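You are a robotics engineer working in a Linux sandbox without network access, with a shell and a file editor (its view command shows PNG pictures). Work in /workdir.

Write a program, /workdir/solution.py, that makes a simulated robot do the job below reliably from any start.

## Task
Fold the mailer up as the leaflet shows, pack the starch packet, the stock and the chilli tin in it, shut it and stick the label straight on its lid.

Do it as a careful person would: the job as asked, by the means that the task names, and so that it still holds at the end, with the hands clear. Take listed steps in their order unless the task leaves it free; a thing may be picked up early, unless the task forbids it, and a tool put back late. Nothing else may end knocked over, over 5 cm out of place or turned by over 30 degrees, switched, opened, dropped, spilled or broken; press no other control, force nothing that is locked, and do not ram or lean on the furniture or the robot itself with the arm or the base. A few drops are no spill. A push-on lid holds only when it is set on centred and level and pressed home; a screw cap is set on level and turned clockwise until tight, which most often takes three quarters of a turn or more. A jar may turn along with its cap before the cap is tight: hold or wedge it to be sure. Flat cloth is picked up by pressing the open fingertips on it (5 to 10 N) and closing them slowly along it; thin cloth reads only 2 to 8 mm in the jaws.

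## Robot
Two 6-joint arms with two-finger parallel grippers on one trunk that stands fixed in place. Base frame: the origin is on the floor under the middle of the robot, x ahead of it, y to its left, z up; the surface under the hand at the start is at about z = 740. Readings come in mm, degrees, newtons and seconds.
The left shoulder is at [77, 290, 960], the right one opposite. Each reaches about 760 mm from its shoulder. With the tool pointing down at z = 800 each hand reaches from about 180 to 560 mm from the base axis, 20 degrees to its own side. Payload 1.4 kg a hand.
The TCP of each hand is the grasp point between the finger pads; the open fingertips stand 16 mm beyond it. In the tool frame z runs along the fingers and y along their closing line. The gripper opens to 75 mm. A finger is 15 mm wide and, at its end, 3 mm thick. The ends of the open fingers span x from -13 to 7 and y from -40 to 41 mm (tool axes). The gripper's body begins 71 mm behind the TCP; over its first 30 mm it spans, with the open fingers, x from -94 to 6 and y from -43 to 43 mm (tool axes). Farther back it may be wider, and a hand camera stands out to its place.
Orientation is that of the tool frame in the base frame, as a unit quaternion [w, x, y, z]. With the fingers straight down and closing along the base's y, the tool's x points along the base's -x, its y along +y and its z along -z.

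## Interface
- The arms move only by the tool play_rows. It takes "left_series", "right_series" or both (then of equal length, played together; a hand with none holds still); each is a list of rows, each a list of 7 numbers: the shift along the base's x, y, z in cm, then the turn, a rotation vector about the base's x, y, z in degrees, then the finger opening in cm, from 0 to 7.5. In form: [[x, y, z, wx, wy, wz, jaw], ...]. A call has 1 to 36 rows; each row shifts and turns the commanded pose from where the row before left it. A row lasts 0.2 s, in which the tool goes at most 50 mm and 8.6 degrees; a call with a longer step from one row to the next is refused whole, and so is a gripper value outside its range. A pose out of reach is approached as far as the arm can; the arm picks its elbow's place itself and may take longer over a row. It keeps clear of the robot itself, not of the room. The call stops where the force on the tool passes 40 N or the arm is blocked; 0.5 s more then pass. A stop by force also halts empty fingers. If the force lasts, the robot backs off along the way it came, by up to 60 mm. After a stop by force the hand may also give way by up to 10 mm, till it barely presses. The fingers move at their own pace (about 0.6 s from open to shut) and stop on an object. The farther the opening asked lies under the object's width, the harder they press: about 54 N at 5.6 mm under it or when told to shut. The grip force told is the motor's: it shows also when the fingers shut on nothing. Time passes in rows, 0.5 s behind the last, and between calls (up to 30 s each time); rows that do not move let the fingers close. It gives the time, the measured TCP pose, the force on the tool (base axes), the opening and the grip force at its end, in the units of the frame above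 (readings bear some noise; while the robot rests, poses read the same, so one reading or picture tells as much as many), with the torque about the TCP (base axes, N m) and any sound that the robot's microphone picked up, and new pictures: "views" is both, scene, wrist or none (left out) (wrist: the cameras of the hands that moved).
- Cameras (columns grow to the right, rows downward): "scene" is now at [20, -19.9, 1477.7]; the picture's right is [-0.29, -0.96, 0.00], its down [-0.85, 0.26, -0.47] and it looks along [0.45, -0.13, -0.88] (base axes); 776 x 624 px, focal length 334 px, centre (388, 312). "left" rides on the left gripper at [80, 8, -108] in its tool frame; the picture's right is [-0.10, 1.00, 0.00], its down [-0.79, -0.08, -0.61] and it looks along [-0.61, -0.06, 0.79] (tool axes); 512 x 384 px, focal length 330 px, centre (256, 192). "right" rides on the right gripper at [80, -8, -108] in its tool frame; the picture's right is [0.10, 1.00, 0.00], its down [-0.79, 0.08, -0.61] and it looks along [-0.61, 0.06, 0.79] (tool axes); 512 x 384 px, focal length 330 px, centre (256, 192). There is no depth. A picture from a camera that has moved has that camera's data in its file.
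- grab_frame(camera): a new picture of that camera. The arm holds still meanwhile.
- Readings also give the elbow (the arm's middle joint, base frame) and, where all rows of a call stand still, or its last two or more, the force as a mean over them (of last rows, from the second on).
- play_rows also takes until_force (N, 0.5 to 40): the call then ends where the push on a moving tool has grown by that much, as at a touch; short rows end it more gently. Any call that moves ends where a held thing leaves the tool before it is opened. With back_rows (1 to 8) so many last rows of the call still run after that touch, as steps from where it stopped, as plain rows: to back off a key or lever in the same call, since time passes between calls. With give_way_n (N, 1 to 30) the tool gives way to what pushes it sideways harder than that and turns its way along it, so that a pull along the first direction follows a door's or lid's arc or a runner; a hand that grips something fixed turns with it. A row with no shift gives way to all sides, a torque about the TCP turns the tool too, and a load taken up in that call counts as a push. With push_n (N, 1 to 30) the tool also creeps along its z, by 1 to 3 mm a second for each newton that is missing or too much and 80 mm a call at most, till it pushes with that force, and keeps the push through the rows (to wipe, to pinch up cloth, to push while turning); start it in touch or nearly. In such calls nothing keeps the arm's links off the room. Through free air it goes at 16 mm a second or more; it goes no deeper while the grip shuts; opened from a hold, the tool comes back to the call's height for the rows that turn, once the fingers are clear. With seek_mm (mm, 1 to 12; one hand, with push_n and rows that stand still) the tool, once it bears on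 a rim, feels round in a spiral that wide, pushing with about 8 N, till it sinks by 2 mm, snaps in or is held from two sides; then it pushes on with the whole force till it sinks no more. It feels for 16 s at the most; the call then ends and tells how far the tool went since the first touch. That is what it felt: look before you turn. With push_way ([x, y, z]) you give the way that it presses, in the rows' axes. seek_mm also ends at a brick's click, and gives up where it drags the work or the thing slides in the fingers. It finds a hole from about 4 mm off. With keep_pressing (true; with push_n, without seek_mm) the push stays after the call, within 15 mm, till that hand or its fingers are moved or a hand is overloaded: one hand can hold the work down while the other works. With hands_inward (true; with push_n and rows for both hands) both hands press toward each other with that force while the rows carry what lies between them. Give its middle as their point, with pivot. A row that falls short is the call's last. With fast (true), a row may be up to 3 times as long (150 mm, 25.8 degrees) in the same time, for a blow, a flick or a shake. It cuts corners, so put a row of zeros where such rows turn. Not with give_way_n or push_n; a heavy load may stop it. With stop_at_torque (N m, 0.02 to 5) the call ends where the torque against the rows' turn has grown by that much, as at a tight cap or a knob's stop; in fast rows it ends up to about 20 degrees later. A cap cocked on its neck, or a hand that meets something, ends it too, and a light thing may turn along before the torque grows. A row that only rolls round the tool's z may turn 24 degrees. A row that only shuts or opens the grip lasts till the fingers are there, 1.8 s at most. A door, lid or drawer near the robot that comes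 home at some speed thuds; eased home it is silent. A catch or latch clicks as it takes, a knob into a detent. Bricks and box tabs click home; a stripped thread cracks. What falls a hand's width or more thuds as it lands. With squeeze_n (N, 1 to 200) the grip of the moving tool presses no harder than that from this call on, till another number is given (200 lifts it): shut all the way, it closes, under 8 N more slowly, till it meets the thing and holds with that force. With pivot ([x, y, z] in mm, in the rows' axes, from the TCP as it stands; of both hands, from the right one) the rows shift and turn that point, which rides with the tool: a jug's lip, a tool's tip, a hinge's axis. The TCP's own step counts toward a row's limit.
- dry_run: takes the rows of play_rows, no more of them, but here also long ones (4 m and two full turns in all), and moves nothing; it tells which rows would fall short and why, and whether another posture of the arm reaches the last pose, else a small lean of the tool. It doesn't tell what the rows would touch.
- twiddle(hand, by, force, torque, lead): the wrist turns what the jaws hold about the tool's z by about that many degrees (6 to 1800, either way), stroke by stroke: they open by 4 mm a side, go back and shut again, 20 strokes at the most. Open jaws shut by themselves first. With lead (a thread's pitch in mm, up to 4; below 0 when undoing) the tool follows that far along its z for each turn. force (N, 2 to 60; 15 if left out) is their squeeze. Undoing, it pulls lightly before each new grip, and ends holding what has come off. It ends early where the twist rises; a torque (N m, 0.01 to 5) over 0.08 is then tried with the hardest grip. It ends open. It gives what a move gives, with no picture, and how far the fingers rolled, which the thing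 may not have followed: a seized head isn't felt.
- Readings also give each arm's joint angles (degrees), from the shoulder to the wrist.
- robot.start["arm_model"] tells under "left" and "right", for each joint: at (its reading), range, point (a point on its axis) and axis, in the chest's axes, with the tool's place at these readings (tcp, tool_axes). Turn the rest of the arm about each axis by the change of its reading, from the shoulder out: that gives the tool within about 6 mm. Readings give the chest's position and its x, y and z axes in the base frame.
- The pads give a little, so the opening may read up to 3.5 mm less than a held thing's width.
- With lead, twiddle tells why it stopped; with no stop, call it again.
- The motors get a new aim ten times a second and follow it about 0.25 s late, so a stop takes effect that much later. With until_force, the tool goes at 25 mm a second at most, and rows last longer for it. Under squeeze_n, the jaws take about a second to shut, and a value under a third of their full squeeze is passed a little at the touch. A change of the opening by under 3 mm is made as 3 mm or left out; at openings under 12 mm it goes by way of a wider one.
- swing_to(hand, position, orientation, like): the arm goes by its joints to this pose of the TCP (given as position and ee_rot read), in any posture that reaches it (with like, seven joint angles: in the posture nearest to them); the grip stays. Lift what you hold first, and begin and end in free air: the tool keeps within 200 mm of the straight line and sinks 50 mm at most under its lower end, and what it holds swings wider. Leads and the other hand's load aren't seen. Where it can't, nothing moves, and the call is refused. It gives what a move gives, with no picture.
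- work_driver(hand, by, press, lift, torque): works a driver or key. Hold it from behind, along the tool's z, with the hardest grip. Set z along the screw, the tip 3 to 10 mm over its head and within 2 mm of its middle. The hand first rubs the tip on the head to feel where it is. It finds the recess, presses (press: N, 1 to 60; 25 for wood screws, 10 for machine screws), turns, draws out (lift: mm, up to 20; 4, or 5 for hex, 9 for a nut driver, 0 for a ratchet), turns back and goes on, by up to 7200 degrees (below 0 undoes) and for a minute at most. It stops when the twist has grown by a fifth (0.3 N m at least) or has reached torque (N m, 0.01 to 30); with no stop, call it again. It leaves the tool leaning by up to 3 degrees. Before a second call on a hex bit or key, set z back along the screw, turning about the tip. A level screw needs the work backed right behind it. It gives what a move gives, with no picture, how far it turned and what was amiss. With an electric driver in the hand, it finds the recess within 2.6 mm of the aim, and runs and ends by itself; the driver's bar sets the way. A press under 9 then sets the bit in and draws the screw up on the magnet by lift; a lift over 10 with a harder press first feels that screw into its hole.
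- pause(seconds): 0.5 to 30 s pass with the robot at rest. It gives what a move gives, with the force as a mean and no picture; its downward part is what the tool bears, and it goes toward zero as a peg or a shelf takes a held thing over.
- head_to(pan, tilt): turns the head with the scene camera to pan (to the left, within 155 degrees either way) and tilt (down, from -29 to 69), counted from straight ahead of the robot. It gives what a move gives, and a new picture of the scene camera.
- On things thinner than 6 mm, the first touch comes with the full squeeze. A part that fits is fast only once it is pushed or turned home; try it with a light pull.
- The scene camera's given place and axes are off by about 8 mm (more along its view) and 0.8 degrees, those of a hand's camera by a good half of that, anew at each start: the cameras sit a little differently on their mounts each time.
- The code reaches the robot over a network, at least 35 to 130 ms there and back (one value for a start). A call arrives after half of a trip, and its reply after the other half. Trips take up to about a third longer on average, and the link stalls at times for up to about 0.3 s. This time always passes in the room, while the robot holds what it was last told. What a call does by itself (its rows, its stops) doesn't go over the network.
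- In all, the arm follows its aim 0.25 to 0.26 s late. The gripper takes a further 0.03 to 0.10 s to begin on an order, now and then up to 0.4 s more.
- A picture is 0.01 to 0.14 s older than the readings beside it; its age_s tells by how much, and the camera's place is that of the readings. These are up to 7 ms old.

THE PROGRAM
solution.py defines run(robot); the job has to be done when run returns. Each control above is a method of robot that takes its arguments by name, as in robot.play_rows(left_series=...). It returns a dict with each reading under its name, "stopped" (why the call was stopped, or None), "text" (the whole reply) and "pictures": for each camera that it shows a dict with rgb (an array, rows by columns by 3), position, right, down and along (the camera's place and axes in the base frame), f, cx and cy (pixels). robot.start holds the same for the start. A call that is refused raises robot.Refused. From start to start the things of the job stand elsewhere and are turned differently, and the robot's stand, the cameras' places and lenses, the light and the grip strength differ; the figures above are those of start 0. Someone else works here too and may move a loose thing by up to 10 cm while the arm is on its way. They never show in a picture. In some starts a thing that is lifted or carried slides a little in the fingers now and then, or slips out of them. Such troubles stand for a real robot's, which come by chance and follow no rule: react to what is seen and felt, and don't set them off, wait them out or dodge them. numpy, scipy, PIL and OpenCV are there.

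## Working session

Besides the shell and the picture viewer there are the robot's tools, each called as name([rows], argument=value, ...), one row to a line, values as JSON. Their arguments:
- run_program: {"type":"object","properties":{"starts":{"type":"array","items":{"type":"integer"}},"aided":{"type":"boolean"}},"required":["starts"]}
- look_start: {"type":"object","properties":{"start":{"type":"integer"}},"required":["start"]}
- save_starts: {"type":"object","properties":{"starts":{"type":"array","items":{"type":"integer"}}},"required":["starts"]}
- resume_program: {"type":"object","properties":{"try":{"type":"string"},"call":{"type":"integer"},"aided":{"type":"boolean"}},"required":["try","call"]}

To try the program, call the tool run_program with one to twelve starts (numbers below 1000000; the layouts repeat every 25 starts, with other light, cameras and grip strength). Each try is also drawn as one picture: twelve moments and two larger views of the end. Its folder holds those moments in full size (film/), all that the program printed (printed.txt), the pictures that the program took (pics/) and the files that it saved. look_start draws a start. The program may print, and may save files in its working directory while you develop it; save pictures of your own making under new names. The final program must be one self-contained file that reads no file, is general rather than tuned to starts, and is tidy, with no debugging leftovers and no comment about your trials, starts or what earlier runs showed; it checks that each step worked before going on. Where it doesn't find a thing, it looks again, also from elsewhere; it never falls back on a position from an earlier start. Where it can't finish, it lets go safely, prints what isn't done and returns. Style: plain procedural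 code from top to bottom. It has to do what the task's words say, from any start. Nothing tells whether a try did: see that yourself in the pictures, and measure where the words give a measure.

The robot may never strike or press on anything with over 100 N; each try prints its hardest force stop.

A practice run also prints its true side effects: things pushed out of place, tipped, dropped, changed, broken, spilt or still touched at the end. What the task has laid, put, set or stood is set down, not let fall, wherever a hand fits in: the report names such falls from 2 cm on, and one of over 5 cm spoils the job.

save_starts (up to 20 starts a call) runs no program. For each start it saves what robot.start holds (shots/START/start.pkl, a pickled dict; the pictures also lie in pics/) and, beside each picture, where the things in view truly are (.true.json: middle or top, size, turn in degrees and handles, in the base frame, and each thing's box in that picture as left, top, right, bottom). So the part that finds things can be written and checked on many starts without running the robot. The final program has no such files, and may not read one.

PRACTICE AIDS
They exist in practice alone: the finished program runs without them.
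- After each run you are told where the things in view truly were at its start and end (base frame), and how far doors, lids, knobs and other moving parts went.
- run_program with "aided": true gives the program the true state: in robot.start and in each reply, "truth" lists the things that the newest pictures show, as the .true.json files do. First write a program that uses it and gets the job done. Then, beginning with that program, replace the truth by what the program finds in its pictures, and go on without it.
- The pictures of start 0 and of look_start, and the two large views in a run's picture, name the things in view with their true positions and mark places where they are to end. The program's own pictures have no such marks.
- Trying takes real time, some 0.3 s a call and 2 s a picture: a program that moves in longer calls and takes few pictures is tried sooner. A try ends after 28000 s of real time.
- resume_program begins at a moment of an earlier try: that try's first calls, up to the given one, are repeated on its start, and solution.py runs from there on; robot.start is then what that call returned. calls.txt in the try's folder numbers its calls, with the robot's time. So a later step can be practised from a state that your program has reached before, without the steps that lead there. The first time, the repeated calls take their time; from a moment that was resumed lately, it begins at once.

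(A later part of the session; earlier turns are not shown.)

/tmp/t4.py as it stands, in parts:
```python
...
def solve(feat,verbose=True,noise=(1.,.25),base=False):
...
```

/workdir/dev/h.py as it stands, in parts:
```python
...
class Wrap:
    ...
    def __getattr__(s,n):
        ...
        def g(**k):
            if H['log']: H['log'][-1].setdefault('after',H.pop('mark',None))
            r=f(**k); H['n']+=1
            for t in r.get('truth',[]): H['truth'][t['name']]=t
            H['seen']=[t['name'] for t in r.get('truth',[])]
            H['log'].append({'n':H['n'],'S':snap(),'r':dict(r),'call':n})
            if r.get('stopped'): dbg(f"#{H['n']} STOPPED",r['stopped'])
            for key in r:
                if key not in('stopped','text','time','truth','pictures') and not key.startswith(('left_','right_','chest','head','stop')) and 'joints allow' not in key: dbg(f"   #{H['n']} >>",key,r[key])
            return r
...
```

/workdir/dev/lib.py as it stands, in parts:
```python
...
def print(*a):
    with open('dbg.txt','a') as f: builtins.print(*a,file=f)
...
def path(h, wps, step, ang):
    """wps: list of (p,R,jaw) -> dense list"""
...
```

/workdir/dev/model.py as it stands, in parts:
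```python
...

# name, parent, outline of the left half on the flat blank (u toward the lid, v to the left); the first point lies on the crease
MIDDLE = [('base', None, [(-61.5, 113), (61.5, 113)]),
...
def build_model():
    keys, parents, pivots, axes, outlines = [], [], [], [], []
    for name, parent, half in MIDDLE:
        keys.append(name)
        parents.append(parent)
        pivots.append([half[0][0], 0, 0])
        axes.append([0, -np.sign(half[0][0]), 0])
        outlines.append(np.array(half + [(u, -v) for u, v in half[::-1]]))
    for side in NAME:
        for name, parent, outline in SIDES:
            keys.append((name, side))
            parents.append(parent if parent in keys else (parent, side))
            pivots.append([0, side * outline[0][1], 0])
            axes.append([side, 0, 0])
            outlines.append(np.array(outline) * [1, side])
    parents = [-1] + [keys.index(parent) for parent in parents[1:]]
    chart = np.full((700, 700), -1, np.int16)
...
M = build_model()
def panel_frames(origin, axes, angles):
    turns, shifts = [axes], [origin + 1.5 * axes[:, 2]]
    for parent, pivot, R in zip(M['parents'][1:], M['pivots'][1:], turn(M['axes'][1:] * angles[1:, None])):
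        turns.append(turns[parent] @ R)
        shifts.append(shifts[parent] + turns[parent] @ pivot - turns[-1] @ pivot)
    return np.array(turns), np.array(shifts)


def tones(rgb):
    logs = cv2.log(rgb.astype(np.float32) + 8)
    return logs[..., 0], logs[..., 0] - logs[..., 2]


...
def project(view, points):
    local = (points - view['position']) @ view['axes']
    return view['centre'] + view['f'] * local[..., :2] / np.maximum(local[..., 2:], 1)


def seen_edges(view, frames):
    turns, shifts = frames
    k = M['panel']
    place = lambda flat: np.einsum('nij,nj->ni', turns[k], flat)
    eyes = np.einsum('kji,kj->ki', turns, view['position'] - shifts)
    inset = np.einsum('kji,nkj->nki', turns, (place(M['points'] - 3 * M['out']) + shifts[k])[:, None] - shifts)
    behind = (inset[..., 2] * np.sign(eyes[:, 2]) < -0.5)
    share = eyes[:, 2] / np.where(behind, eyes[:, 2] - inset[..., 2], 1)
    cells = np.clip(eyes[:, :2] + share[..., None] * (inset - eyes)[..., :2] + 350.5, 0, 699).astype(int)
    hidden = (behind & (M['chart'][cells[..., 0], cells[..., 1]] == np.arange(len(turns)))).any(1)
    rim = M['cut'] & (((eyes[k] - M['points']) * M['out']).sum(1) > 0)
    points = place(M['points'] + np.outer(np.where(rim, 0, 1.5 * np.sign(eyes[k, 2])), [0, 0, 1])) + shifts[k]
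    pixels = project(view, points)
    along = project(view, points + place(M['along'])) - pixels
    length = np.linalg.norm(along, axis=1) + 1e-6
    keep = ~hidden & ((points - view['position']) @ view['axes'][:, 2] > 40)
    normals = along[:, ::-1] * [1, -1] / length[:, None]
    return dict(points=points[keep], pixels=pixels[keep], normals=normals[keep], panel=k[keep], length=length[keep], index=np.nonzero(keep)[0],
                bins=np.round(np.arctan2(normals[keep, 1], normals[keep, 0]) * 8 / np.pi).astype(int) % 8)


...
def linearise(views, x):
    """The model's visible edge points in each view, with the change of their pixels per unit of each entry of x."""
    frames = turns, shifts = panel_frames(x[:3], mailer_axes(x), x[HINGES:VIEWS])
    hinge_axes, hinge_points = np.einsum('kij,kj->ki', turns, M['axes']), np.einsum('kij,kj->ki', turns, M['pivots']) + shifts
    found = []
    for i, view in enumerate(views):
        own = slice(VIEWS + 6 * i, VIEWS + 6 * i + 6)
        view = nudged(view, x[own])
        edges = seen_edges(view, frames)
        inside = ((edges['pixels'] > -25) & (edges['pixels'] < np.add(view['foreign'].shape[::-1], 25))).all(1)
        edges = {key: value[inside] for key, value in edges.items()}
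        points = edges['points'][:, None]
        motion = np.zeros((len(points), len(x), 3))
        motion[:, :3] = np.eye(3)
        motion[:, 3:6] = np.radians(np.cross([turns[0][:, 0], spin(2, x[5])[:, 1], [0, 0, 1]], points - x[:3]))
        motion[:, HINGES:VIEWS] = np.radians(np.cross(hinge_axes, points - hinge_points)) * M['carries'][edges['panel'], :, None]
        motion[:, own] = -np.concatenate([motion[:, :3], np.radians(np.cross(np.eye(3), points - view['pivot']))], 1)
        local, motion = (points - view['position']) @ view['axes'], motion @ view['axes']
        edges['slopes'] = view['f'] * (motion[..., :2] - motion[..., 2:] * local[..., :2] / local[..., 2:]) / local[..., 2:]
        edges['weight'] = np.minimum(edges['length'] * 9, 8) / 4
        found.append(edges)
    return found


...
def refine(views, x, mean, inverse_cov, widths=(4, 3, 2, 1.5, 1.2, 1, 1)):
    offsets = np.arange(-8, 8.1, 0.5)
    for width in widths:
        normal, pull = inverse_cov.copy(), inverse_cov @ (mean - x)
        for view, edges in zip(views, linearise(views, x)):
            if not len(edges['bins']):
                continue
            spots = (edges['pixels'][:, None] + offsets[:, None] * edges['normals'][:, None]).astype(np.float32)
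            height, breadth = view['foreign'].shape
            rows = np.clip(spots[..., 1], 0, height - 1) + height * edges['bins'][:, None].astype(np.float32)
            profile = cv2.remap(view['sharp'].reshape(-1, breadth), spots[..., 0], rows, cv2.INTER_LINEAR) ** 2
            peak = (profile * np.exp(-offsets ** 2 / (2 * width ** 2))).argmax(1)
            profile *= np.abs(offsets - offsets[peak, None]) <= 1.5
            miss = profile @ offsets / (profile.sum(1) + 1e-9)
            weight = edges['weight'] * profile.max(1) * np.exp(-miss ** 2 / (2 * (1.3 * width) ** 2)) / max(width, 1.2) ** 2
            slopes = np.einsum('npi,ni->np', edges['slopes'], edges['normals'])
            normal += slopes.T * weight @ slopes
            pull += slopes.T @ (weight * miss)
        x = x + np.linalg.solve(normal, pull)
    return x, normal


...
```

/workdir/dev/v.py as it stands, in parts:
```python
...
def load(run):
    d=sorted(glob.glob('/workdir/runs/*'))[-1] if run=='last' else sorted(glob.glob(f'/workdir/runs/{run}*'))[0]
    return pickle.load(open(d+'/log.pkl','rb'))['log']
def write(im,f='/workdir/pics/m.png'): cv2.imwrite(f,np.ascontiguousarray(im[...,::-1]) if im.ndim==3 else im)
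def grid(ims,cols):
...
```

View /workdir/pics/lay.png

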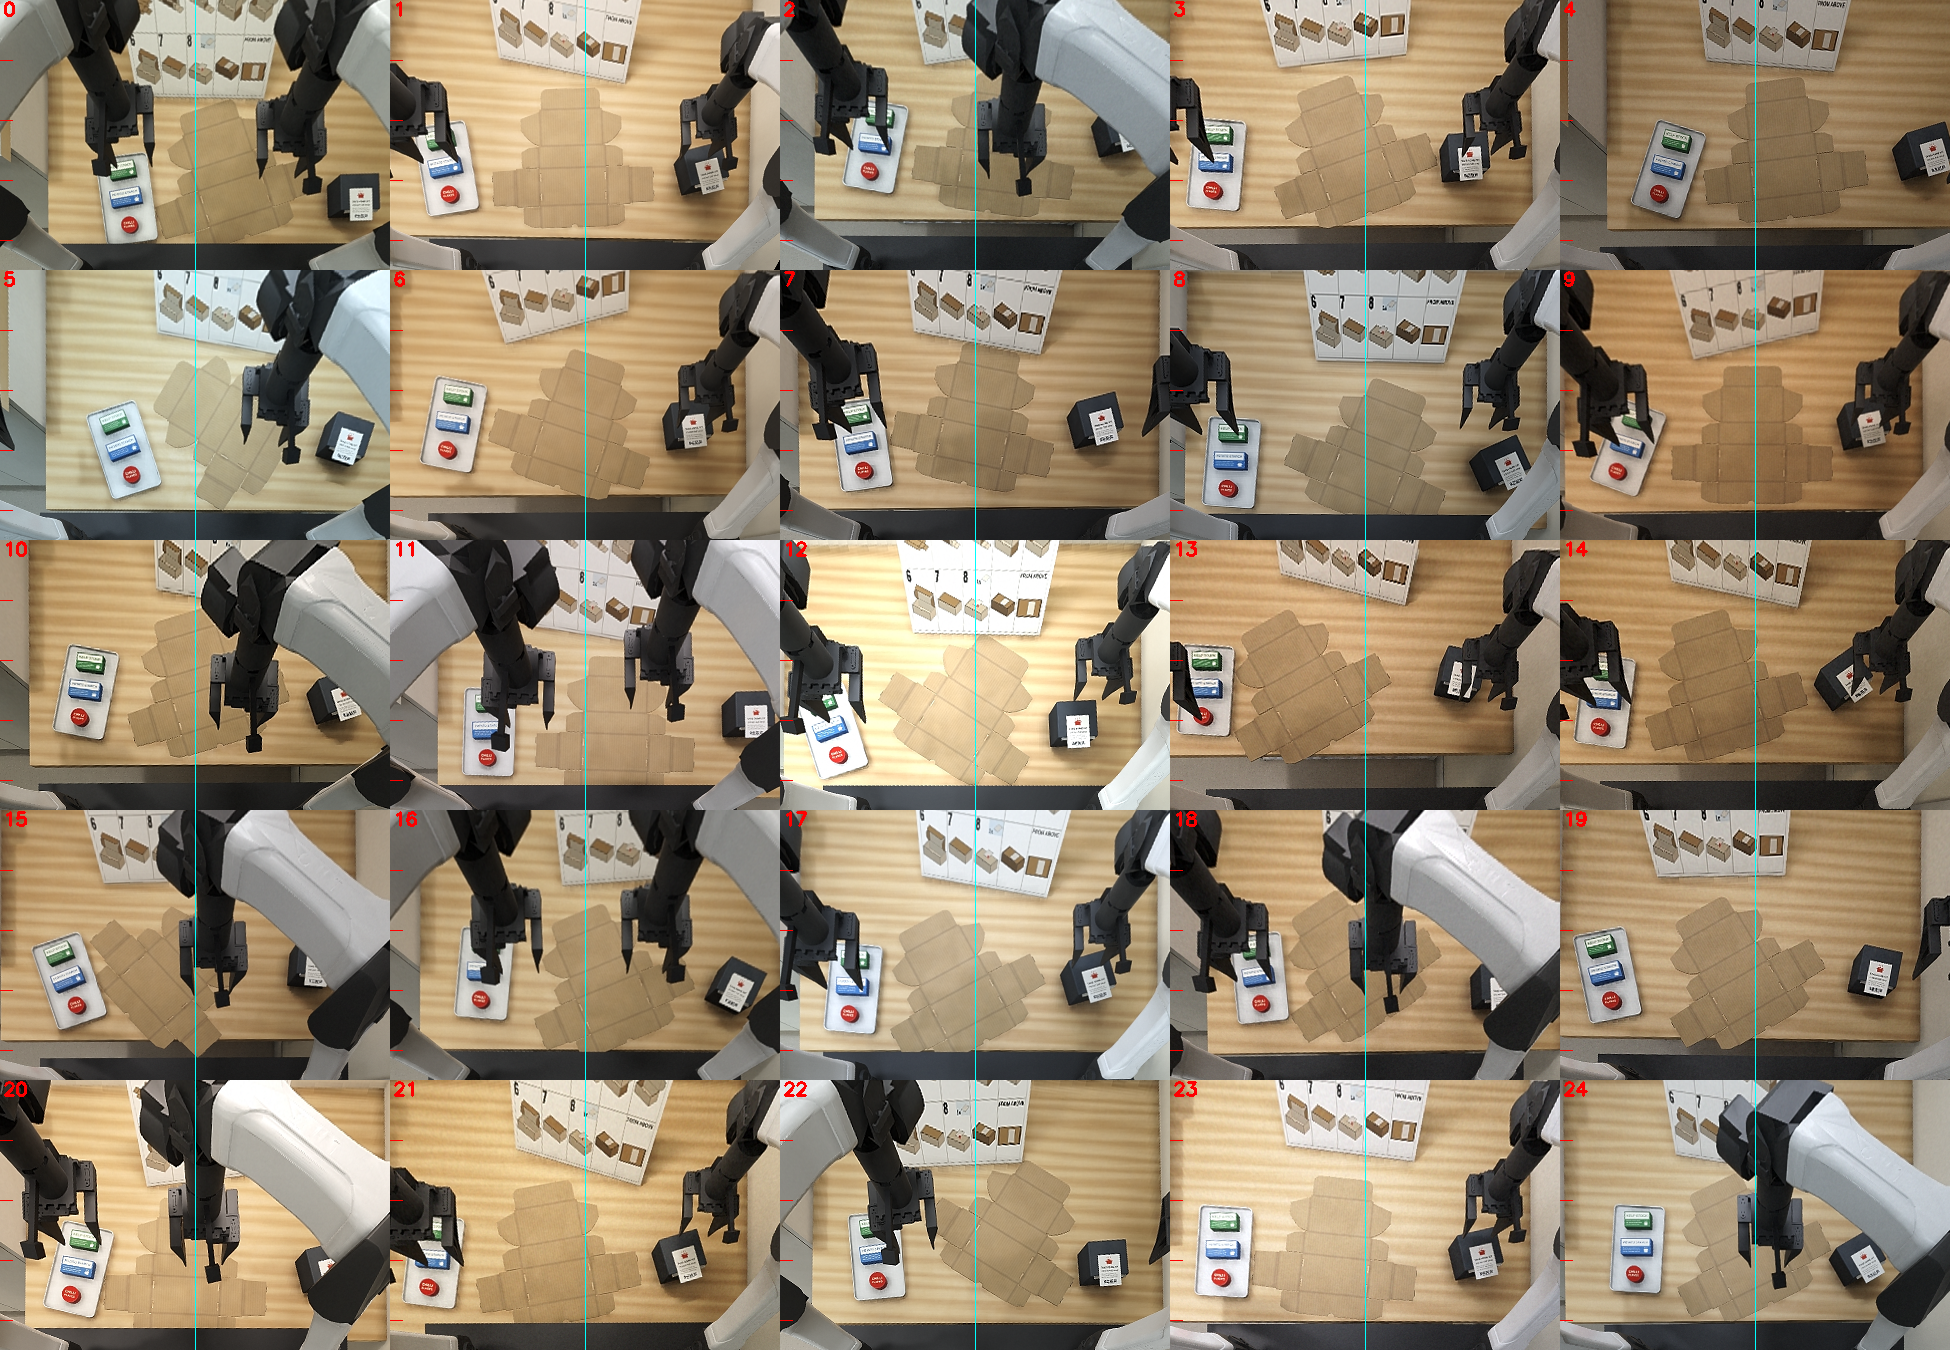

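```bash
mkdir -p /workdir/src && cd /workdir
cat > src/p1.py <<'EOF'
"""Folds the mailer, packs it, shuts it and labels it.

Lengths are in mm, angles in degrees, forces in N. The mailer's frame has its origin on the table under the middle
of the base, u toward the lid, v to the left and z up. Hand poses are written for the left hand in that frame and are
mirrored for the right one. An aim is (TCP, tool axes, jaw opening, force that the fingertips are to exert).
"""
import cv2
import numpy as np
from scipy.optimize import least_squares
from scipy.spatial.transform import Rotation

LEFT, RIGHT, HEAD = 1, -1, 0
HANDS = (LEFT, RIGHT)
NAME = {LEFT: 'left', RIGHT: 'right', HEAD: 'scene'}
TABLE = 740.0
UP = np.array([0.0, 0, 1])
NO_PUSH = np.zeros(3)
S = {}


class Trouble(Exception):
    """A step did not go as planned."""


# ---------------------------------------------------------------- arms

DOWN = np.diag([-1.0, 1.0, -1.0])
MIRROR = np.diag([1.0, -1.0, 1.0])
TIP = np.array([2.0, 0, 16])
LINKS = np.array([[20.1, 0, 0], [0, 0, 263.8], [-60.1, 0, 244.9], [0, 0, 73.8], [0, 0, 0], [43.9, 0, 166.3]])
LOWEST = np.array([-146.0, -86, 16, -88, 4, -118])
HIGHEST = np.array([171.0, 116, 173, 88, 176, 118])
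STIFFNESS = np.array([80.0, 72, 65, 13, 13, 10])  # N m per radian
DEAD_BAND = np.array([0.18, 0.62, 0.4, 0.25, 0.3, 0.3])


def cos_sin(degrees):
    return np.cos(np.radians(degrees)), np.sin(np.radians(degrees))


def turn(vector):
    return Rotation.from_rotvec(vector, degrees=True).as_matrix()


def turn_of(R):
    return Rotation.from_matrix(R).as_rotvec(degrees=True)


def spin(axis, degrees):
    c, s = cos_sin(degrees)
    i, j = (axis + 1) % 3, (axis + 2) % 3
    R = np.eye(3)
    R[i, i], R[i, j], R[j, i], R[j, j] = c, -s, s, c
    return R


def forward(side, q):
    """TCP and tool axes at these joint angles, with a point on each joint's axis and that axis."""
    p, R, points, axes = np.array([60.0, side * 300, 959.8]), np.eye(3), [], []
    for angle, axis, sign, link in zip(q - [0, 0, 0, 0, 90, 0], (2, 1, 1, 1, 0, 2), (-side, 1, 1, 1, -side, -side), LINKS):
        points.append(p)
        axes.append(sign * R[:, axis])
        R = R @ spin(axis, sign * angle)
        p = p + R @ link
    return p, R, np.array(points), np.array(axes)


def inverse(side, p, R):
    wrist = p - R @ LINKS[5] - [60, side * 300, 959.8]
    heading = np.degrees(np.arctan2(wrist[1], wrist[0]))
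    local = spin(2, -heading) @ R
    pitch = np.degrees(np.arctan2(local[0, 2], local[2, 2])) % 360
    swing = np.degrees(np.arcsin(np.clip(local[1, 2], -1, 1)))
    rest = spin(0, swing) @ spin(1, -pitch) @ local
    roll = np.degrees(np.arctan2(rest[1, 0], rest[0, 0]))
    c, s = cos_sin(pitch)
    out, up = np.hypot(wrist[0], wrist[1]) - 20.1 - 73.8 * s, wrist[2] - 73.8 * c
    upper, lower = 263.8, np.hypot(60.1, 244.9)
    bend = np.arccos(np.clip((out ** 2 + up ** 2 - upper ** 2 - lower ** 2) / (2 * upper * lower), -1, 1))
    shoulder = np.degrees(np.arctan2(out, up) - np.arctan2(lower * np.sin(bend), upper + lower * np.cos(bend)))
    elbow = np.degrees(bend + np.arctan2(60.1, 244.9))
    return np.array([-side * heading, shoulder, elbow, pitch - shoulder - elbow, 90 + side * swing, -side * roll])


def read_pose(side):
    w, x, y, z = S['reply'][NAME[side] + '_ee_rot']
    return np.array(S['reply'][NAME[side] + '_position'], float), Rotation.from_quat([x, y, z, w]).as_matrix()


def opening(side):
    return S['reply'][NAME[side] + '_width']


def joints_for(side, aim):
    """The joint readings at which the hand is truly at the aim."""
    return inverse(side, *aim[:2]) - S['errors'][side][:6]


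def measured(side):
    return forward(side, inverse(side, *read_pose(side)) + S['errors'][side][:6])[:2]


def leeway(side, aim):
    """Degrees left to the nearest joint limit."""
    q = joints_for(side, aim)
    return min((q - LOWEST).min(), (HIGHEST - q).min())


def tip_error(side):
    (p, R), aim = measured(side), S['aim'][side]
    return p + R @ TIP - aim[0] - aim[1] @ TIP


def rebase(side, jaw):
    S['command'][side] = read_pose(side)
    S['aim'][side] = (*measured(side), jaw, NO_PUSH)
    S['lead'][side] = np.zeros(6)


def trim(side):
    """In free air, takes what the hand lacks of its aim into the next command."""
    (p, R), wanted, command = read_pose(side), forward(side, joints_for(side, S['aim'][side])), S['command'][side]
    S['command'][side] = command[0] + p - wanted[0], R @ wanted[1].T @ command[1]


def between(start, aims, speed):
    dense = []
    for aim in aims:
        (p, R, jaw, push), rotation = start, turn_of(aim[1] @ start[1].T)
        count = np.ceil(max(np.linalg.norm(aim[0] - p) / speed, np.linalg.norm(rotation) / min(7.0, 1 + speed / 2),
                            np.linalg.norm(aim[3] - push) / max(2.0, speed / 5), 1e-3))
        for share in np.arange(1, count + 1) / count:
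            dense.append((p + share * (aim[0] - p), turn(share * rotation) @ R, jaw + share * (aim[2] - jaw), push + share * (aim[3] - push)))
        start = aim
    return dense


def row_to(side, aim):
    """The next row; it leads the soft joints by their dead band and by what the push bends them."""
    q = joints_for(side, aim)
    S['lead'][side] = np.clip(S['lead'][side] + 2 * (q - joints_for(side, S['aim'][side])), -DEAD_BAND, DEAD_BAND)
    p, R, points, axes = forward(side, q)
    torque = np.cross(axes, (p + R @ TIP - points) / 1000) @ aim[3]
    p, R = forward(side, np.clip(q + S['lead'][side] + np.degrees(torque / STIFFNESS), LOWEST, HIGHEST))[:2]
    shift, rotation = p - S['command'][side][0], turn_of(R @ S['command'][side][1].T)
    shift, rotation = shift / max(1, np.linalg.norm(shift) / 49), rotation / max(1, np.linalg.norm(rotation) / 8.5)
    S['command'][side] = S['command'][side][0] + shift, turn(rotation) @ S['command'][side][1]
    S['aim'][side] = aim
    return [*map(float, shift / 10), *map(float, rotation), float(np.clip(aim[2] / 10, 0, 7.5))]


def move(paths, speed=35, rest=0, free=False, views='none', **options):
    """Moves the hands through their lists of aims at so many mm a row. free: they end in free air."""
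    dense = {side: between(S['aim'][side], aims, speed) for side, aims in paths.items()}
    count = max(map(len, dense.values())) + rest
    for first in range(0, count, 36):
        rows = {NAME[side] + '_series': [row_to(side, aims[min(i, len(aims) - 1)]) for i in range(first, min(count, first + 36))]
                for side, aims in dense.items()}
        reply = S['reply'] = S['robot'].play_rows(**rows, **options, views=views if first + 36 >= count else 'none')
        if reply['stopped'] or any('out of reach' in key for key in reply):
            for side in HANDS if reply['stopped'] else paths:
                rebase(side, 0 if opening(side) < 5 else opening(side))
            raise Trouble(reply['stopped'] or 'a pose is out of reach')
    for side in paths if free else ():
        trim(side)


def tool(yaw=0, lean=0, toward=0):
    """Fingers down, turned by yaw, their tips then leaning out toward a heading."""
    return spin(2, toward) @ spin(1, -lean) @ spin(2, yaw - toward) @ DOWN


def mailer_frame():
    return np.array([*S['mailer'][:2], TABLE]), spin(2, S['mailer'][5])


def pose(side, point, R, jaw, finger=0, push=NO_PUSH, frame=None):
    """The aim that puts a fingertip (finger 1 or -1; 0: midway) at the point. It leans forward where the reach needs it."""
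    origin, axes = frame or mailer_frame()
    flip = MIRROR if side == RIGHT else np.eye(3)
    R, tip, offset = axes @ flip @ R @ flip, origin + axes @ flip @ point, TIP + [0, side * finger * jaw / 2, 0]
    for _ in range(20):
        q = joints_for(side, (tip - R @ offset, R))
        if q[2] > 28 and q[3] < 84:
            break
        R = turn(-2 * axes[:, 1]) @ R
    return tip - R @ offset, R, jaw, axes @ flip @ push


def pressing(aim, force):
    return (*aim[:3], -force * UP)


def backed(aim, distance, jaw=None):
    return aim[0] - distance * aim[1][:, 2], aim[1], aim[2] if jaw is None else jaw, NO_PUSH


def raised(aim, height):
    return aim[0] + height * UP, aim[1], aim[2], NO_PUSH


def swung(aim, point, vector, force=0):
    """The aim turned about a point; point and rotation vector are in the mailer's frame."""
    origin, axes = mailer_frame()
    centre, R = origin + axes @ point, turn(axes @ vector)
    return centre + R @ (aim[0] - centre), R @ aim[1], aim[2], -force * UP


def rise(side, height=130):
    aim = S['aim'][side]
    return [raised(aim, 0), raised(aim, max(0, TABLE + height - aim[0][2]))]
EOF
python3 - <<'EOF'
src=open('/workdir/dev/model.py').read()
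a=src.index('# name, parent'); b=src.index('def tones')
open('/workdir/src/p2.py','w').write("\n\n# ---------------------------------------------------------------- the mailer's panels\n\n"+src[a:b].rstrip().replace('for side in NAME','for side in HANDS')+'\n')
EOF
cat > src/p3.py <<'EOF'


# ---------------------------------------------------------------- pictures

def tones(rgb):
    """Logarithm of the red, and of red over blue."""
    logs = cv2.log(rgb.astype(np.float32) + 8)
    return logs[..., 0], logs[..., 0] - logs[..., 2]


def foreign_mask(rgb, warm):
    """Where the picture shows neither card nor wood."""
    red, warmth = tones(rgb)
    needed = warm - np.interp(red, [4.0, 4.8], [0.07, 0.2])
    return cv2.morphologyEx((cv2.blur(warmth, (3, 3)) < needed).astype(np.uint8), cv2.MORPH_OPEN, np.ones((3, 3), np.uint8))


def edge_maps(rgb):
    """Strength (0 to 1) of steps and grooves in eight directions, in a mix of colours that hides the wood's grain."""
    red, warmth = tones(rgb)
    plain = cv2.GaussianBlur(red + 0.6 * warmth, (0, 0), 0.9)
    gx, gy = (cv2.Sobel(plain, -1, 1 - i, i, scale=1 / 8) for i in (0, 1))
    gxx, gxy, gyy = (cv2.Sobel(plain, -1, 2 - i, i, scale=1 / 4) for i in (0, 1, 2))
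    maps = []
    y, x = np.mgrid[-3:4, -3:4]
    for c, s in zip(*map(np.ndarray.tolist, cos_sin(np.arange(8) * 22.5))):
        line = np.maximum(0, 1 - np.abs(c * x + s * y)) * (np.hypot(x, y) < 3.7)
        line = (line / line.sum()).astype(np.float32)
        step, groove = (cv2.filter2D(g, -1, line) for g in (c * gx + s * gy, c * c * gxx + 2 * c * s * gxy + s * s * gyy))
        maps.append(step * step + 2 * np.maximum(groove, 0) ** 2)
    strongest = np.max(maps, 0)
    return maps / (cv2.dilate(strongest, np.ones((5, 5), np.uint8)) + 2 * cv2.blur(np.minimum(strongest, 4e-4), (15, 15)) + 1e-4)


def project(view, points):
    local = (points - view['position']) @ view['axes']
    return view['centre'] + view['f'] * local[..., :2] / np.maximum(local[..., 2:], 1)


def true_camera(view, errors):
    """Position and axes of a view's camera, given the errors of its arm's joints (6) and of its mount (6)."""
    position, axes = view['told']
    if view['camera'] == HEAD:
        return position + errors[6:9], turn(errors[9:]) @ axes
    (p0, R0), (p1, R1) = (forward(view['camera'], view['joints'] + offsets)[:2] for offsets in (0, errors[:6]))
    return p1 + R1 @ (R0.T @ (position - p0) + errors[6:9]), R1 @ turn(errors[9:]) @ R0.T @ axes


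def plain_view(camera, picture):
    view = dict(camera=camera, rgb=picture['rgb'], f=picture['f'], centre=np.array([picture['cx'], picture['cy']]) - 0.5,
                told=(np.array(picture['position'], float), np.array([picture['right'], picture['down'], picture['along']], float).T),
                joints=camera and inverse(camera, *read_pose(camera)))
    view['position'], view['axes'] = true_camera(view, S['errors'][camera])
    view['pivot'] = view['position'] if camera == HEAD else measured(camera)[0]
    return view


def edge_view(view):
    """The view, halved or cut to the table's middle, with its edge maps."""
    if view['camera'] == HEAD:
        corner = np.clip(project(view, np.array([450.0, 0, TABLE])) - [190, 160], 0, None).astype(int)
        view = dict(view, rgb=view['rgb'][corner[1]:corner[1] + 300, corner[0]:corner[0] + 380], centre=view['centre'] - corner)
    else:
        view = dict(view, rgb=cv2.resize(view['rgb'], None, fx=0.5, fy=0.5, interpolation=cv2.INTER_AREA), f=view['f'] / 2, centre=view['centre'] / 2 - 0.25)
    foreign = cv2.dilate(foreign_mask(view['rgb'], S['warm'][view['camera']]), np.ones((5, 5), np.uint8)) > 0
    foreign[[0, -1]] = foreign[:, [0, -1]] = True
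    sharp = edge_maps(view['rgb']) * ~foreign
    broad = np.array([cv2.GaussianBlur(cv2.dilate(m, np.ones((3, 3), np.uint8)), (0, 0), 1.5) for m in sharp])
    return dict(view, sharp=sharp, fine=(sharp - 0.25) * ~foreign, broad=(broad - 0.25) * ~foreign)


def fresh_views():
    return [plain_view(camera, S['reply']['pictures'][name]) for camera, name in NAME.items() if name in S['reply']['pictures']]


def lookup(maps, bins, pixels):
    cells = np.clip(pixels + 0.5, 0, np.array(maps.shape[:0:-1], pixels.dtype) - 1).astype(np.int32)
    return maps[bins, cells[..., 1], cells[..., 0]]


# ---------------------------------------------------------------- fitting the panels to pictures
# A fit's vector x holds the mailer's place and turn (6), each panel's crease angle, and a nudge (6) for each view.

HINGES, VIEWS = 6, 6 + len(M['keys'])


def mailer_axes(x):
    return spin(2, x[5]) @ spin(1, x[4]) @ spin(0, x[3])


def nudged(view, twist):
    R, pivot = turn(twist[3:]), view['pivot'] + twist[:3]
    return dict(view, position=pivot + R @ (view['position'] - view['pivot']), axes=R @ view['axes'], pivot=pivot)


def seen_edges(view, frames):
    """Points on the panels' edges that no other panel hides, with their pixels and directions."""
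    turns, shifts = frames
    k = M['panel']

    def placed(flat):
        return np.einsum('nij,nj->ni', turns[k], flat)

    eyes = np.einsum('kji,kj->ki', turns, view['position'] - shifts)
    inset = np.einsum('kji,nkj->nki', turns, (placed(M['points'] - 3 * M['out']) + shifts[k])[:, None] - shifts, optimize=True)
    behind = inset[..., 2] * np.sign(eyes[:, 2]) < -0.5
    share = eyes[:, 2] / np.where(behind, eyes[:, 2] - inset[..., 2], 1)
    cells = np.clip(eyes[:, :2] + share[..., None] * (inset - eyes)[..., :2] + 350.5, 0, 699).astype(int)
    hidden = (behind & (M['chart'][cells[..., 0], cells[..., 1]] == np.arange(len(turns)))).any(1)
    rim = M['cut'] & (((eyes[k] - M['points']) * M['out']).sum(1) > 0)
    points = placed(M['points'] + np.outer(np.where(rim, 0, 1.5 * np.sign(eyes[k, 2])), UP)) + shifts[k]
    pixels = project(view, points)
    along = project(view, points + placed(M['along'])) - pixels
    length = np.linalg.norm(along, axis=1) + 1e-6
    normals = along[:, ::-1] * [1, -1] / length[:, None]
    edges = dict(points=points, pixels=pixels, normals=normals, panel=k, weight=np.minimum(length * 9, 8) / 4,
                 bins=np.round(np.arctan2(normals[:, 1], normals[:, 0]) * 8 / np.pi).astype(int) % 8)
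    inside = ((pixels > -25) & (pixels < np.add(view['rgb'].shape[1::-1], 25))).all(1)
    keep = ~hidden & inside & ((points - view['position']) @ view['axes'][:, 2] > 40)
    return {key: value[keep] for key, value in edges.items()}


def model_edges(views, x, slopes=False):
    """The visible edge points in each view; slopes: with the change of their pixels per unit of each entry of x."""
    frames = turns, shifts = panel_frames(x[:3], mailer_axes(x), x[HINGES:VIEWS])
    hinge_axes, hinge_points = np.einsum('kij,kj->ki', turns, M['axes']), np.einsum('kij,kj->ki', turns, M['pivots']) + shifts
    found = []
    for i, view in enumerate(views):
        own = slice(VIEWS + 6 * i, VIEWS + 6 * i + 6)
        view = nudged(view, x[own])
        edges = seen_edges(view, frames)
        found.append(edges)
        if slopes:
            points = edges['points'][:, None]
            motion = np.zeros((len(points), len(x), 3))
            motion[:, :3] = np.eye(3)
            motion[:, 3:6] = np.radians(np.cross([turns[0][:, 0], spin(2, x[5])[:, 1], UP], points - x[:3]))
            motion[:, HINGES:VIEWS] = np.radians(np.cross(hinge_axes, points - hinge_points)) * M['carries'][edges['panel'], :, None]
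            motion[:, own] = -np.concatenate([motion[:, :3], np.radians(np.cross(np.eye(3), points - view['pivot']))], 1)
            local, motion = (points - view['position']) @ view['axes'], motion @ view['axes']
            edges['slopes'] = view['f'] * (motion[..., :2] - motion[..., 2:] * local[..., :2] / local[..., 2:]) / local[..., 2:]
    return found


def agreement(views, x, kind='fine'):
    return sum(lookup(view[kind], edges['bins'], edges['pixels']) @ edges['weight'] for view, edges in zip(views, model_edges(views, x)))


def supported_share(views, x):
    """The share of the model's unhidden edge that the pictures bear out."""
    values = np.concatenate([lookup(view['fine'], edges['bins'], edges['pixels']) for view, edges in zip(views, model_edges(views, x))])
    return (values > 0.05).sum() / ((values != 0).sum() + 10)


def refine(views, x, mean, spread, widths=(4, 3, 2, 1.5, 1.2, 1, 1)):
    """Draws the model's edges onto the nearest edges in the pictures. Returns x and its inverse covariance."""
    offsets = np.arange(-8, 8.1, 0.5)
    for width in widths:
        normal, pull = np.diag(spread ** -2.0), (mean - x) / spread ** 2
        for view, edges in zip(views, model_edges(views, x, True)):
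            if not len(edges['bins']):
                continue
            spots = (edges['pixels'][:, None] + offsets[:, None] * edges['normals'][:, None]).astype(np.float32)
            height, breadth = view['rgb'].shape[:2]
            rows = np.clip(spots[..., 1], 0, height - 1) + height * edges['bins'][:, None].astype(np.float32)
            profile = cv2.remap(view['sharp'].reshape(-1, breadth), spots[..., 0], rows, cv2.INTER_LINEAR) ** 2
            peak = (profile * np.exp(-offsets ** 2 / (2 * width ** 2))).argmax(1)
            profile *= np.abs(offsets - offsets[peak, None]) <= 1.5
            miss = profile @ offsets / (profile.sum(1) + 1e-9)
            weight = edges['weight'] * profile.max(1) * np.exp(-miss ** 2 / (2 * (1.3 * width) ** 2)) / max(width, 1.2) ** 2
            slopes = np.einsum('npi,ni->np', edges['slopes'], edges['normals'])
            normal += slopes.T * weight @ slopes
            pull += slopes.T @ (weight * miss)
        x = x + np.linalg.solve(normal, pull)
    return x, normal


def search(views, x, spread, count, keep):
    """The best of many random steps from x."""
    steps = (S['random'].standard_normal((count, len(x))) * spread).astype(np.float32)
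    steps[0] = 0
    scores = np.zeros(count)
    for view, edges in zip(views, model_edges(views, x, True)):
        few = slice(None, None, 1 + len(edges['bins']) // 130)
        pixels = edges['pixels'][few].astype(np.float32) + np.tensordot(steps, edges['slopes'][few].astype(np.float32), (1, 1))
        scores += lookup(view['broad'], edges['bins'][few], pixels) @ edges['weight'][few] * few.step
    return x + steps[np.argsort(-scores)[:keep]]


def best_fit(views, guesses, mean, spread):
    fits = [refine(views, search(views, guess, spread * 0.3, 500, 1)[0], mean, spread) for guess in guesses]
    return max(fits, key=lambda fit: agreement(views, fit[0]) - 0.5 * (((fit[0] - mean) / spread) ** 2).sum())


def sweep_table(views, x, reach, turns, keep):
    """The best places for the mailer within reach (x, y) of where x has it, at each of these turns."""
    shifts = np.mgrid[-reach[0]:reach[0]:6, -reach[1]:reach[1]:6, :1].reshape(3, -1).T.astype(np.float32)
    best = []
    for by in turns:
        guess = x + by * np.eye(len(x))[5]
        scores = np.zeros(len(shifts))
        for view, edges in zip(views, model_edges(views, guess)):
            few = slice(None, None, 1 + len(edges['bins']) // 110)
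            scores += lookup(view['broad'], edges['bins'][few], project(view, edges['points'][few] + shifts[:, None])) @ edges['weight'][few] * few.step
        guess[:3] += shifts[scores.argmax()]
        best.append((scores.max(), guess))
    return [guess for _, guess in sorted(best, key=lambda entry: -entry[0])[:keep]]


# ---------------------------------------------------------------- calibration on the flat blank

JOINT_SPREAD = [1.5, 2.5, 3, 3.5, 2.5, 2.5]
ERROR_SPREAD = np.array([[0.01] * 6 + [8, 8, 10, 0.8, 0.8, 0.8], JOINT_SPREAD + [4, 4, 5, 0.5, 0.5, 0.5], JOINT_SPREAD + [4, 4, 5, 0.5, 0.5, 0.5]])
OPEN_TIPS = np.array([[6, -39.5, 16], [6, 39.5, 16]])


def tip_pixels(view, errors):
    p, R = forward(view['camera'], view['joints'] + errors[:6])[:2]
    position, axes = true_camera(view, errors)
    return project(dict(view, position=position, axes=axes), p + OPEN_TIPS @ R.T)


def fingertips(view):
    """Pixels of the open fingertips: the top ends of the two dark shapes near where they are expected."""
    tips = []
    for column, row in np.round(tip_pixels(view, np.zeros(12))).astype(int):
        patch = cv2.resize(view['rgb'][row - 35:row + 45, column - 35:column + 35].max(2), None, fx=4, fy=4, interpolation=cv2.INTER_CUBIC)
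        light, dark = np.median(patch[:60]), np.percentile(patch[-60:], 10)
        count, labels, stats, _ = cv2.connectedComponentsWithStats((patch < (light + dark) / 2).astype(np.uint8))
        if count < 2 or light < 1.8 * dark:
            return None
        rows, columns = np.nonzero(labels == 1 + stats[1:, cv2.CC_STAT_AREA].argmax())
        tips.append([column - 35 + (columns[rows < rows.min() + 12].mean() + 0.5) / 4, row - 35 + rows.min() / 4])
    return np.array(tips)


def sight_blank(view, spread):
    """Where a camera is, reckoned from the flat blank that it sees, or None."""
    edges = edge_view(view)
    mean, spread = np.append(S['mailer'], np.zeros(6)), np.append(np.full(VIEWS, 1e-3), spread)
    x, normal = best_fit([edges], search([edges], mean, spread, 10000, 8), mean, spread)
    if supported_share([edges], x) < 0.5:
        return None
    seen, (origin, axes) = nudged(view, x[VIEWS:]), mailer_frame()
    noise = np.linalg.inv(normal[VIEWS:, VIEWS:]) / 2 + np.diag([0.7, 0.7, 0.7, 0.04, 0.04, 0.04]) * (view['camera'] != HEAD)
    return dict(view=view, axes=axes.T @ seen['axes'], pivot=axes.T @ (seen['pivot'] - origin), arm=seen['axes'].T @ (seen['pivot'] - seen['position']),
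                weights=np.linalg.cholesky(np.linalg.inv(noise)).T)


def solve_errors(sights, tips):
    """Finds the joints' and mounts' errors, and the blank's place, that explain all sights and the fingertips' pixels."""
    def misses(values):
        errors, origin, axes = values[3:].reshape(3, 12) * ERROR_SPREAD, np.array([*values[:2], TABLE]), spin(2, values[2])
        rows = [values[3:] / 3]
        for sight in sights:
            position, R = true_camera(sight['view'], errors[sight['view']['camera']])
            twist = np.append(origin + axes @ sight['pivot'] - position - R @ sight['arm'], turn_of(axes @ sight['axes'] @ R.T))
            rows.append(sight['weights'] @ twist / 3)
        for seen in tips.values():
            if seen:
                view = seen[0][0]
                rows.append((tip_pixels(view, errors[view['camera']]) - np.median([pixels for _, pixels in seen], 0)).ravel() / 4)
        return np.concatenate(rows)

    values = least_squares(misses, np.append(S['mailer'][[0, 1, 5]], S['errors'] / ERROR_SPREAD), loss='soft_l1', max_nfev=12).x
    S['mailer'][[0, 1, 5]], S['errors'] = values[:3], values[3:].reshape(3, 12) * ERROR_SPREAD
EOF
cat > src/off.py <<'EOF'
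"""offline helpers: exec the parts into this module"""
import os; os.environ['OMP_NUM_THREADS']='1'
import sys,glob,pickle,time
for f in sorted(glob.glob('/workdir/src/p[0-9]*.py')): exec(compile(open(f).read(),f,'exec'))
cv2.setNumThreads(1)
np.set_printoptions(precision=1,suppress=True,linewidth=200)
def load(run):
    d=sorted(glob.glob(f'/workdir/runs/{run}*'))[0]
    return pickle.load(open(d+'/log.pkl','rb'))['log']
def write(im,f='/workdir/pics/m.png'): cv2.imwrite(f,np.ascontiguousarray(im[...,::-1]) if im.ndim==3 else im)
def grid(ims,cols):
    h=max(i.shape[0] for i in ims); w=max(i.shape[1] for i in ims); G=np.zeros((h*((len(ims)+cols-1)//cols),w*cols,3),np.uint8)
    for k,i in enumerate(ims):
        if i.ndim==2: i=np.dstack([i]*3)
        G[h*(k//cols):h*(k//cols)+i.shape[0],w*(k%cols):w*(k%cols)+i.shape[1]]=i
    return G
def overlay(views,x,scale=2,text=''):
    ims=[]
    for v,e in zip(views,model_edges(views,x)):
        k=scale if v['camera'] else scale*1.2
        im=cv2.resize(v['rgb'],None,fx=k,fy=k,interpolation=cv2.INTER_CUBIC); im=(255*(im/255.)**.7).astype(np.uint8)
        sc=lookup(v['fine'],e['bins'],e['pixels'])
        for p,n,s in zip(e['pixels'],e['normals'],sc):
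            c=(0,255,0) if s>.05 else (90,90,255) if s==0 else (255,0,0); d=np.array([-n[1],n[0]])*1.2; q=(p+.5)*k-.5
            cv2.line(im,tuple(((q-d)*16).astype(int)),tuple(((q+d)*16).astype(int)),c,1,cv2.LINE_AA,4)
        if not v['camera'] and len(e['pixels']):
            c=np.clip(((e['pixels'].min(0)+e['pixels'].max(0))/2*k-[128*scale,96*scale]).astype(int),0,None); im=im[c[1]:c[1]+int(192*scale),c[0]:c[0]+int(256*scale)]
        else: im=im[::-1,::-1]
        im=np.ascontiguousarray(im); cv2.putText(im,text+NAME[v['camera']][0],(2,12),0,.45,(255,255,0),1); ims.append(im)
    return ims
EOF
cat > /tmp/c1.py <<'EOF'
import sys; sys.path.insert(0,'/workdir/src')
from off import *
OUT={}
for st in (1,5,8,12,17,27):
    L=load(f'056_start{st}'); t=[t for t in L[-1]['r']['truth'] if t['name']=='mailer'][0]
    S.update(errors=np.zeros((3,12)),warm={},random=np.random.default_rng(0),reply=L[1]['r']); t0=time.time()
    v=fresh_views()[0]
    pts=np.mgrid[320:600:8,-150:150:8,740:741].reshape(3,-1).T; px=project(v,pts).round().astype(int)
    S['warm'][HEAD]=np.median(tones(v['rgb'])[1][px[:,1],px[:,0]])
    e=edge_view(v); x=np.zeros(VIEWS+6); x[:3]=380,0,740
    sp=np.r_[40,40,.01,.01,.01,8,[.01]*17,8,8,10,.8,.8,.8]
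    G=sweep_table([e],x,(130,240),np.arange(-75,76,2.5),5)
    fits=[refine([e],g,g,sp) for g in G]; sc=[agreement([e],f[0]) for f in fits]; x=fits[int(np.argmax(sc))][0]
    print(st,'scene',x[[0,1,5]]-[*t['centre'][:2],t['yaw']+90],np.round(sc),round(supported_share([e],x),2),round(time.time()-t0,1),S['warm'])
    S['mailer']=x[:VIEWS].copy(); sights=[sight_blank(v,[8,8,10,.8,.8,.8])]; tips={LEFT:[],RIGHT:[]}
    for i,l in enumerate(L[2:-1]):
        S['reply']=l['r']
        for v in fresh_views():
            if i==0: S['warm'][v['camera']]=np.percentile(tones(v['rgb'])[1],70)
            s=sight_blank(v,[14,14,8,3,3,3] if i==0 else [6,6,6,2,2,2])
            if s: s['i']=i; sights.append(s)
            else: print('miss',i,v['camera'])
            if opening(v['camera'])>73:
                p=fingertips(v)
                if p is not None: tips[v['camera']].append((v,p))
        if i in(0,1,4,16):
            t0=time.time(); solve_errors(sights,tips); print(i,S['mailer'][[0,1,5]]-[*t['centre'][:2],t['yaw']+90],S['errors'][1],S['errors'][-1],round(time.time()-t0,1))
    print('  tips res',[(tip_pixels(s[0][0],S['errors'][k])-np.median([p for _,p in s],0)).ravel() for k,s in tips.items()],S['errors'][0][6:],S['warm'])
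    for s in sights: s['view']=dict(s['view'],rgb=None)
    OUT[st]=sights,{k:[(dict(v,rgb=None),p) for v,p in s] for k,s in tips.items()},S['mailer'].copy(),S['errors'].copy(),t
pickle.dump(OUT,open('/tmp/sights.pkl','wb'))
EOF
python3 /tmp/c1.py
```

```text
1 scene [ 4.7 -0.6 -1. ] [172. 172. 172. 172. 172.] 0.78 3.1 {0: np.float32(0.4370594)}
0 [ 4.8 -0.6 -1.3] [-0.2 -1.3 -0.2 -0.5 -1.9  0.5  4.5  2.8  0.7  0.   0.1 -0.1] [ 1.3 -0.6 -0.3 -0.8  2.  -3.5  1.4  0.  -0.   0.1 -0.  -0.1] 0.4
1 [ 7.5 -2.8 -0.9] [-1.  -0.7  0.8 -2.6 -2.6 -0.3  6.   3.4 -2.2  0.2  0.  -0.1] [ 0.7 -0.8  0.6 -2.2  1.9 -3.2  2.6 -0.5 -0.  -0.2 -0.4 -0.1] 0.8
4 [ 6.8 -2.6  0. ] [-1.  -1.   1.3 -2.7 -2.4  0.6  7.   3.2 -2.1  0.1 -0.2 -0.1] [ 0.7 -0.7  0.7 -2.7  1.8 -4.   2.7 -0.1 -0.2  0.  -0.3 -0.1] 0.9
16 [ 5.6 -1.5  0.3] [-1.2 -1.4  1.9 -2.8 -2.4  0.9  6.4  3.9 -1.7  0.4 -0.2  0.3] [ 0.8 -1.1  1.3 -3.5  1.8 -4.1  1.9 -0.2 -0.3 -0.  -0.  -0.3] 2.9
  tips res [array([ 0.7,  0.4,  2. , -0.6]), array([-1.4,  0.2, -0.2,  1.1])] [ 1.9 -7.1  1.1 -0.2  0.5  1.3] {0: np.float32(0.4370594), 1: np.float32(0.3932252), -1: np.float32(0.4191451)}
5 scene [ 2.1 -4.  -0.6] [126. 126. 126. 126. 126.] 0.78 2.8 {0: np.float32(0.2269578)}
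0 [3.  3.8 0.1] [-0.9  1.1 -1.6  2.6  1.  -0.8  3.4  1.6  1.4 -0.1  0.3 -0. ] [-0.2 -1.6  2.  -3.1 -1.5  1.4  1.9 -4.5 -1.3  0.  -0.1  0.2] 0.5
1 [1.3 7.6 0.8] [-1.4  0.1  0.1  2.2  0.5 -0.6  3.8  1.6  1.8 -0.1  0.1 -0. ] [ 0.6 -1.7  2.1 -3.1 -1.2  1.4  2.2 -4.5 -1.  -0.  -0.3  0.2] 0.6
4 [ 3.8 14.9  1.7] [-1.7 -0.4  1.   2.1  1.  -0.1  3.4  2.1  1.8  0.1  0.2 -0.1] [ 1.5 -1.1  1.2 -3.  -1.1  1.5  0.8 -4.4 -0.6  0.   0.1  0.1] 1.0
miss 8 1
miss 10 1
16 [ 7.3 17.6  2.1] [-2.  -0.3  0.7  2.3  1.2 -0.3  3.3  2.9  2.1  0.4  0.3 -0.3] [ 1.7 -0.9  0.6 -2.6 -1.1  1.8 -0.8 -4.3  1.  -0.   0.1 -0.1] 2.5
  tips res [array([-1.4, -0.1, -0.4,  1. ]), array([-3.2, -2.2,  1.2, -0.8])] [-2.7  1.6  1.6 -0.4  0.1  2.7] {0: np.float32(0.2269578), 1: np.float32(0.3123746), -1: np.float32(0.35319662)}
8 scene [-2.8  1.2 -0.3] [157. 156. 157. 156. 156.] 0.79 2.7 {0: np.float32(0.3415165)}
0 [-1.1 -0.9 -0.4] [-0.  -0.6  1.1 -1.2  0.9  0.5  2.1  1.7  1.6  0.  -0.  -0.2] [-0.6  0.4 -0.1  1.4  0.3  1.2 -6.1 -3.2  9.2  0.2 -0.   0. ] 0.6
1 [-1.8 -1.2 -0.6] [ 0.3 -0.5  0.9 -1.   1.2  0.8  2.4  1.5  1.9 -0.  -0.2 -0.2] [-0.8  0.6 -0.3  1.9  0.1  1.2 -5.9 -3.1  9.6  0.3 -0.2  0. ] 0.5
4 [-5.6 -3.8 -1.2] [ 1.3 -0.7  1.1 -0.8  1.7  1.3  2.6  2.5  1.9  0.3 -0.2 -0. ] [-0.9  0.   0.6  1.9  0.3  1.6 -4.9 -3.6  9.7  0.1 -0.4  0.1] 1.0
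16 [-5.7 -6.1 -0.9] [ 1.5 -1.   1.4 -1.   1.7  1.8  0.9  2.3  3.7  0.3 -0.2  0.2] [-1.  -0.3  1.   1.4  0.7  1.2 -5.3 -4.3  9.3 -0.2  0.   0.1] 2.3
  tips res [array([-0.6,  0. ,  2.6, -1.1]), array([ 0.9,  3. , -0.8,  1.3])] [-2.1 -3.6 -6.4 -0.  -0.1 -0.7] {0: np.float32(0.3415165), 1: np.float32(0.2814126), -1: np.float32(0.37897348)}
12 scene [-1.7  1.1  0.1] [132. 133. 132. 132. 133.] 0.72 2.4 {0: np.float32(0.3503332)}
0 [-4.9  0.7  0.1] [-0.9  2.4 -1.5  2.4  1.  -1.4 -2.2  0.8  2.7 -0.1  0.2  0.1] [-0.3  0.6 -0.7  2.2 -0.5 -2.4 -3.3  0.9  3.3  0.   0.1 -0.2] 0.5
1 [-10.1   0.9   0.5] [-0.9  1.7 -0.5  2.5  1.  -1.  -2.   1.   3.7 -0.  -0.1  0.1] [ 0.1  0.3 -0.2  2.3 -0.6 -2.3 -2.7  1.4  3.   0.3 -0.1 -0.2] 0.5
4 [-14.9   2.7   1.4] [-0.8  0.3  0.9  2.6  1.1 -0.1 -2.5  0.9  4.7 -0.1 -0.1  0.1] [ 0.7 -0.3  1.1  1.  -0.3 -2.7 -2.9  1.4  2.6  0.3  0.1 -0.3] 1.1
16 [-17.8   4.4   1.7] [-0.8 -0.4  1.8  2.5  1.3  0.1 -2.6  0.8  5.9 -0.1 -0.1  0. ] [ 1.  -0.4  1.4  0.9 -0.1 -2.2 -3.3  0.9  2.5  0.   0.3 -0.9] 2.2
  tips res [array([-2. ,  1.3,  1.6,  1.7]), array([-1.7, -0.5, -3.3,  0.8])] [-12.5  -5.1  -0.3   0.2  -0.2   1.6] {0: np.float32(0.3503332), 1: np.float32(0.35170364), -1: np.float32(0.30609274)}
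17 scene [ 5.8 -1.6  0.1] [165. 165. 165. 165. 165.] 0.78 2.7 {0: np.float32(0.3096609)}
0 [ 5.7 -1.7  0.2] [-0.1  0.5  0.1  0.   1.  -0.9 -1.3  1.5 -0.6 -0.1 -0.  -0. ] [-0.1  0.3 -0.3 -0.9  1.1 -0.9  0.2 -1.3  1.1  0.1  0.  -0. ] 0.5
1 [-3.   3.1  0.8] [-0.6  0.5 -0.2  1.9  0.7 -2.1 -1.5  3.2 -1.9 -0.2 -0.1  0.1] [ 0.8 -0.4  1.  -1.9  1.1 -2.  -0.6 -2.9  5.2 -0.1 -0.4 -0. ] 1.0
4 [-7.8  7.9  1.8] [-0.6 -0.4  0.8  2.4  1.3 -0.9 -1.   3.1 -2.1 -0.2 -0.2  0.1] [ 1.9 -0.5  1.2 -2.1  1.3 -1.9 -0.8 -2.5  5.2  0.  -0.3 -0. ] 0.9
16 [-6.2  7.4  1.3] [-1.  -0.5  1.   1.6  1.  -1.5 -1.7  3.1 -2.3 -0.3  0.1  0.4] [ 1.7 -0.9  1.6 -2.5  1.4 -1.5 -1.8 -2.3  6.   0.1  0.1 -0.3] 3.9
  tips res [array([0.5, 0.9, 2.1, 0.1]), array([-1.9,  0.8,  0. ,  1.8])] [-10.6   2.2  -0.3   0.3  -0.2   1.2] {0: np.float32(0.3096609), 1: np.float32(0.2599578), -1: np.float32(0.33887053)}
27 scene [ 3.6 -3.6 -0.9] [160. 160. 160. 160. 160.] 0.77 2.3 {0: np.float32(0.42451334)}
0 [ 3.5 -3.6 -0.6] [ 0.   1.5 -0.5 -0.8  1.4 -1.5 -4.  -0.8  0.3 -0.  -0.1  0.1] [-0.3 -1.   0.1  0.5 -0.2 -1.   2.2 -1.5 -1.4 -0.   0.   0. ] 0.3
1 [ 1.4  1.5 -0.3] [-0.8  0.9 -0.3  0.2  0.9 -1.9 -4.8 -0.5  3.1  0.  -0.3  0.3] [-0.1 -0.5  0.3 -0.5 -0.6 -1.6  4.  -1.9 -3.5 -0.2 -0.1  0.2] 0.6
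4 [ 0.9  2.  -0.1] [-0.8  1.  -0.3  0.1  0.8 -1.7 -4.  -0.4  3.1  0.1 -0.5  0.2] [ 0.1 -0.2  0.5 -0.9 -0.3 -1.5  4.1 -2.  -3.5 -0.3 -0.1  0.2] 1.1
16 [-0.8  4.3  0.5] [-0.6 -0.3  1.3  0.   1.1 -0.9 -6.2 -0.3  5.6  0.1 -0.3  0.3] [ 0.6 -0.7  1.  -1.3  0.  -1.4  2.3 -2.9 -2.6 -0.7  0.2 -0.1] 2.9
  tips res [array([-2.7, -0.5,  2.2,  0.5]), array([-2.5, -1.1,  1.4,  0.2])] [-5.2 -0.5  0.4  0.6  0.   1.3] {0: np.float32(0.42451334), 1: np.float32(0.43457317), -1: np.float32(0.4761901)}
```

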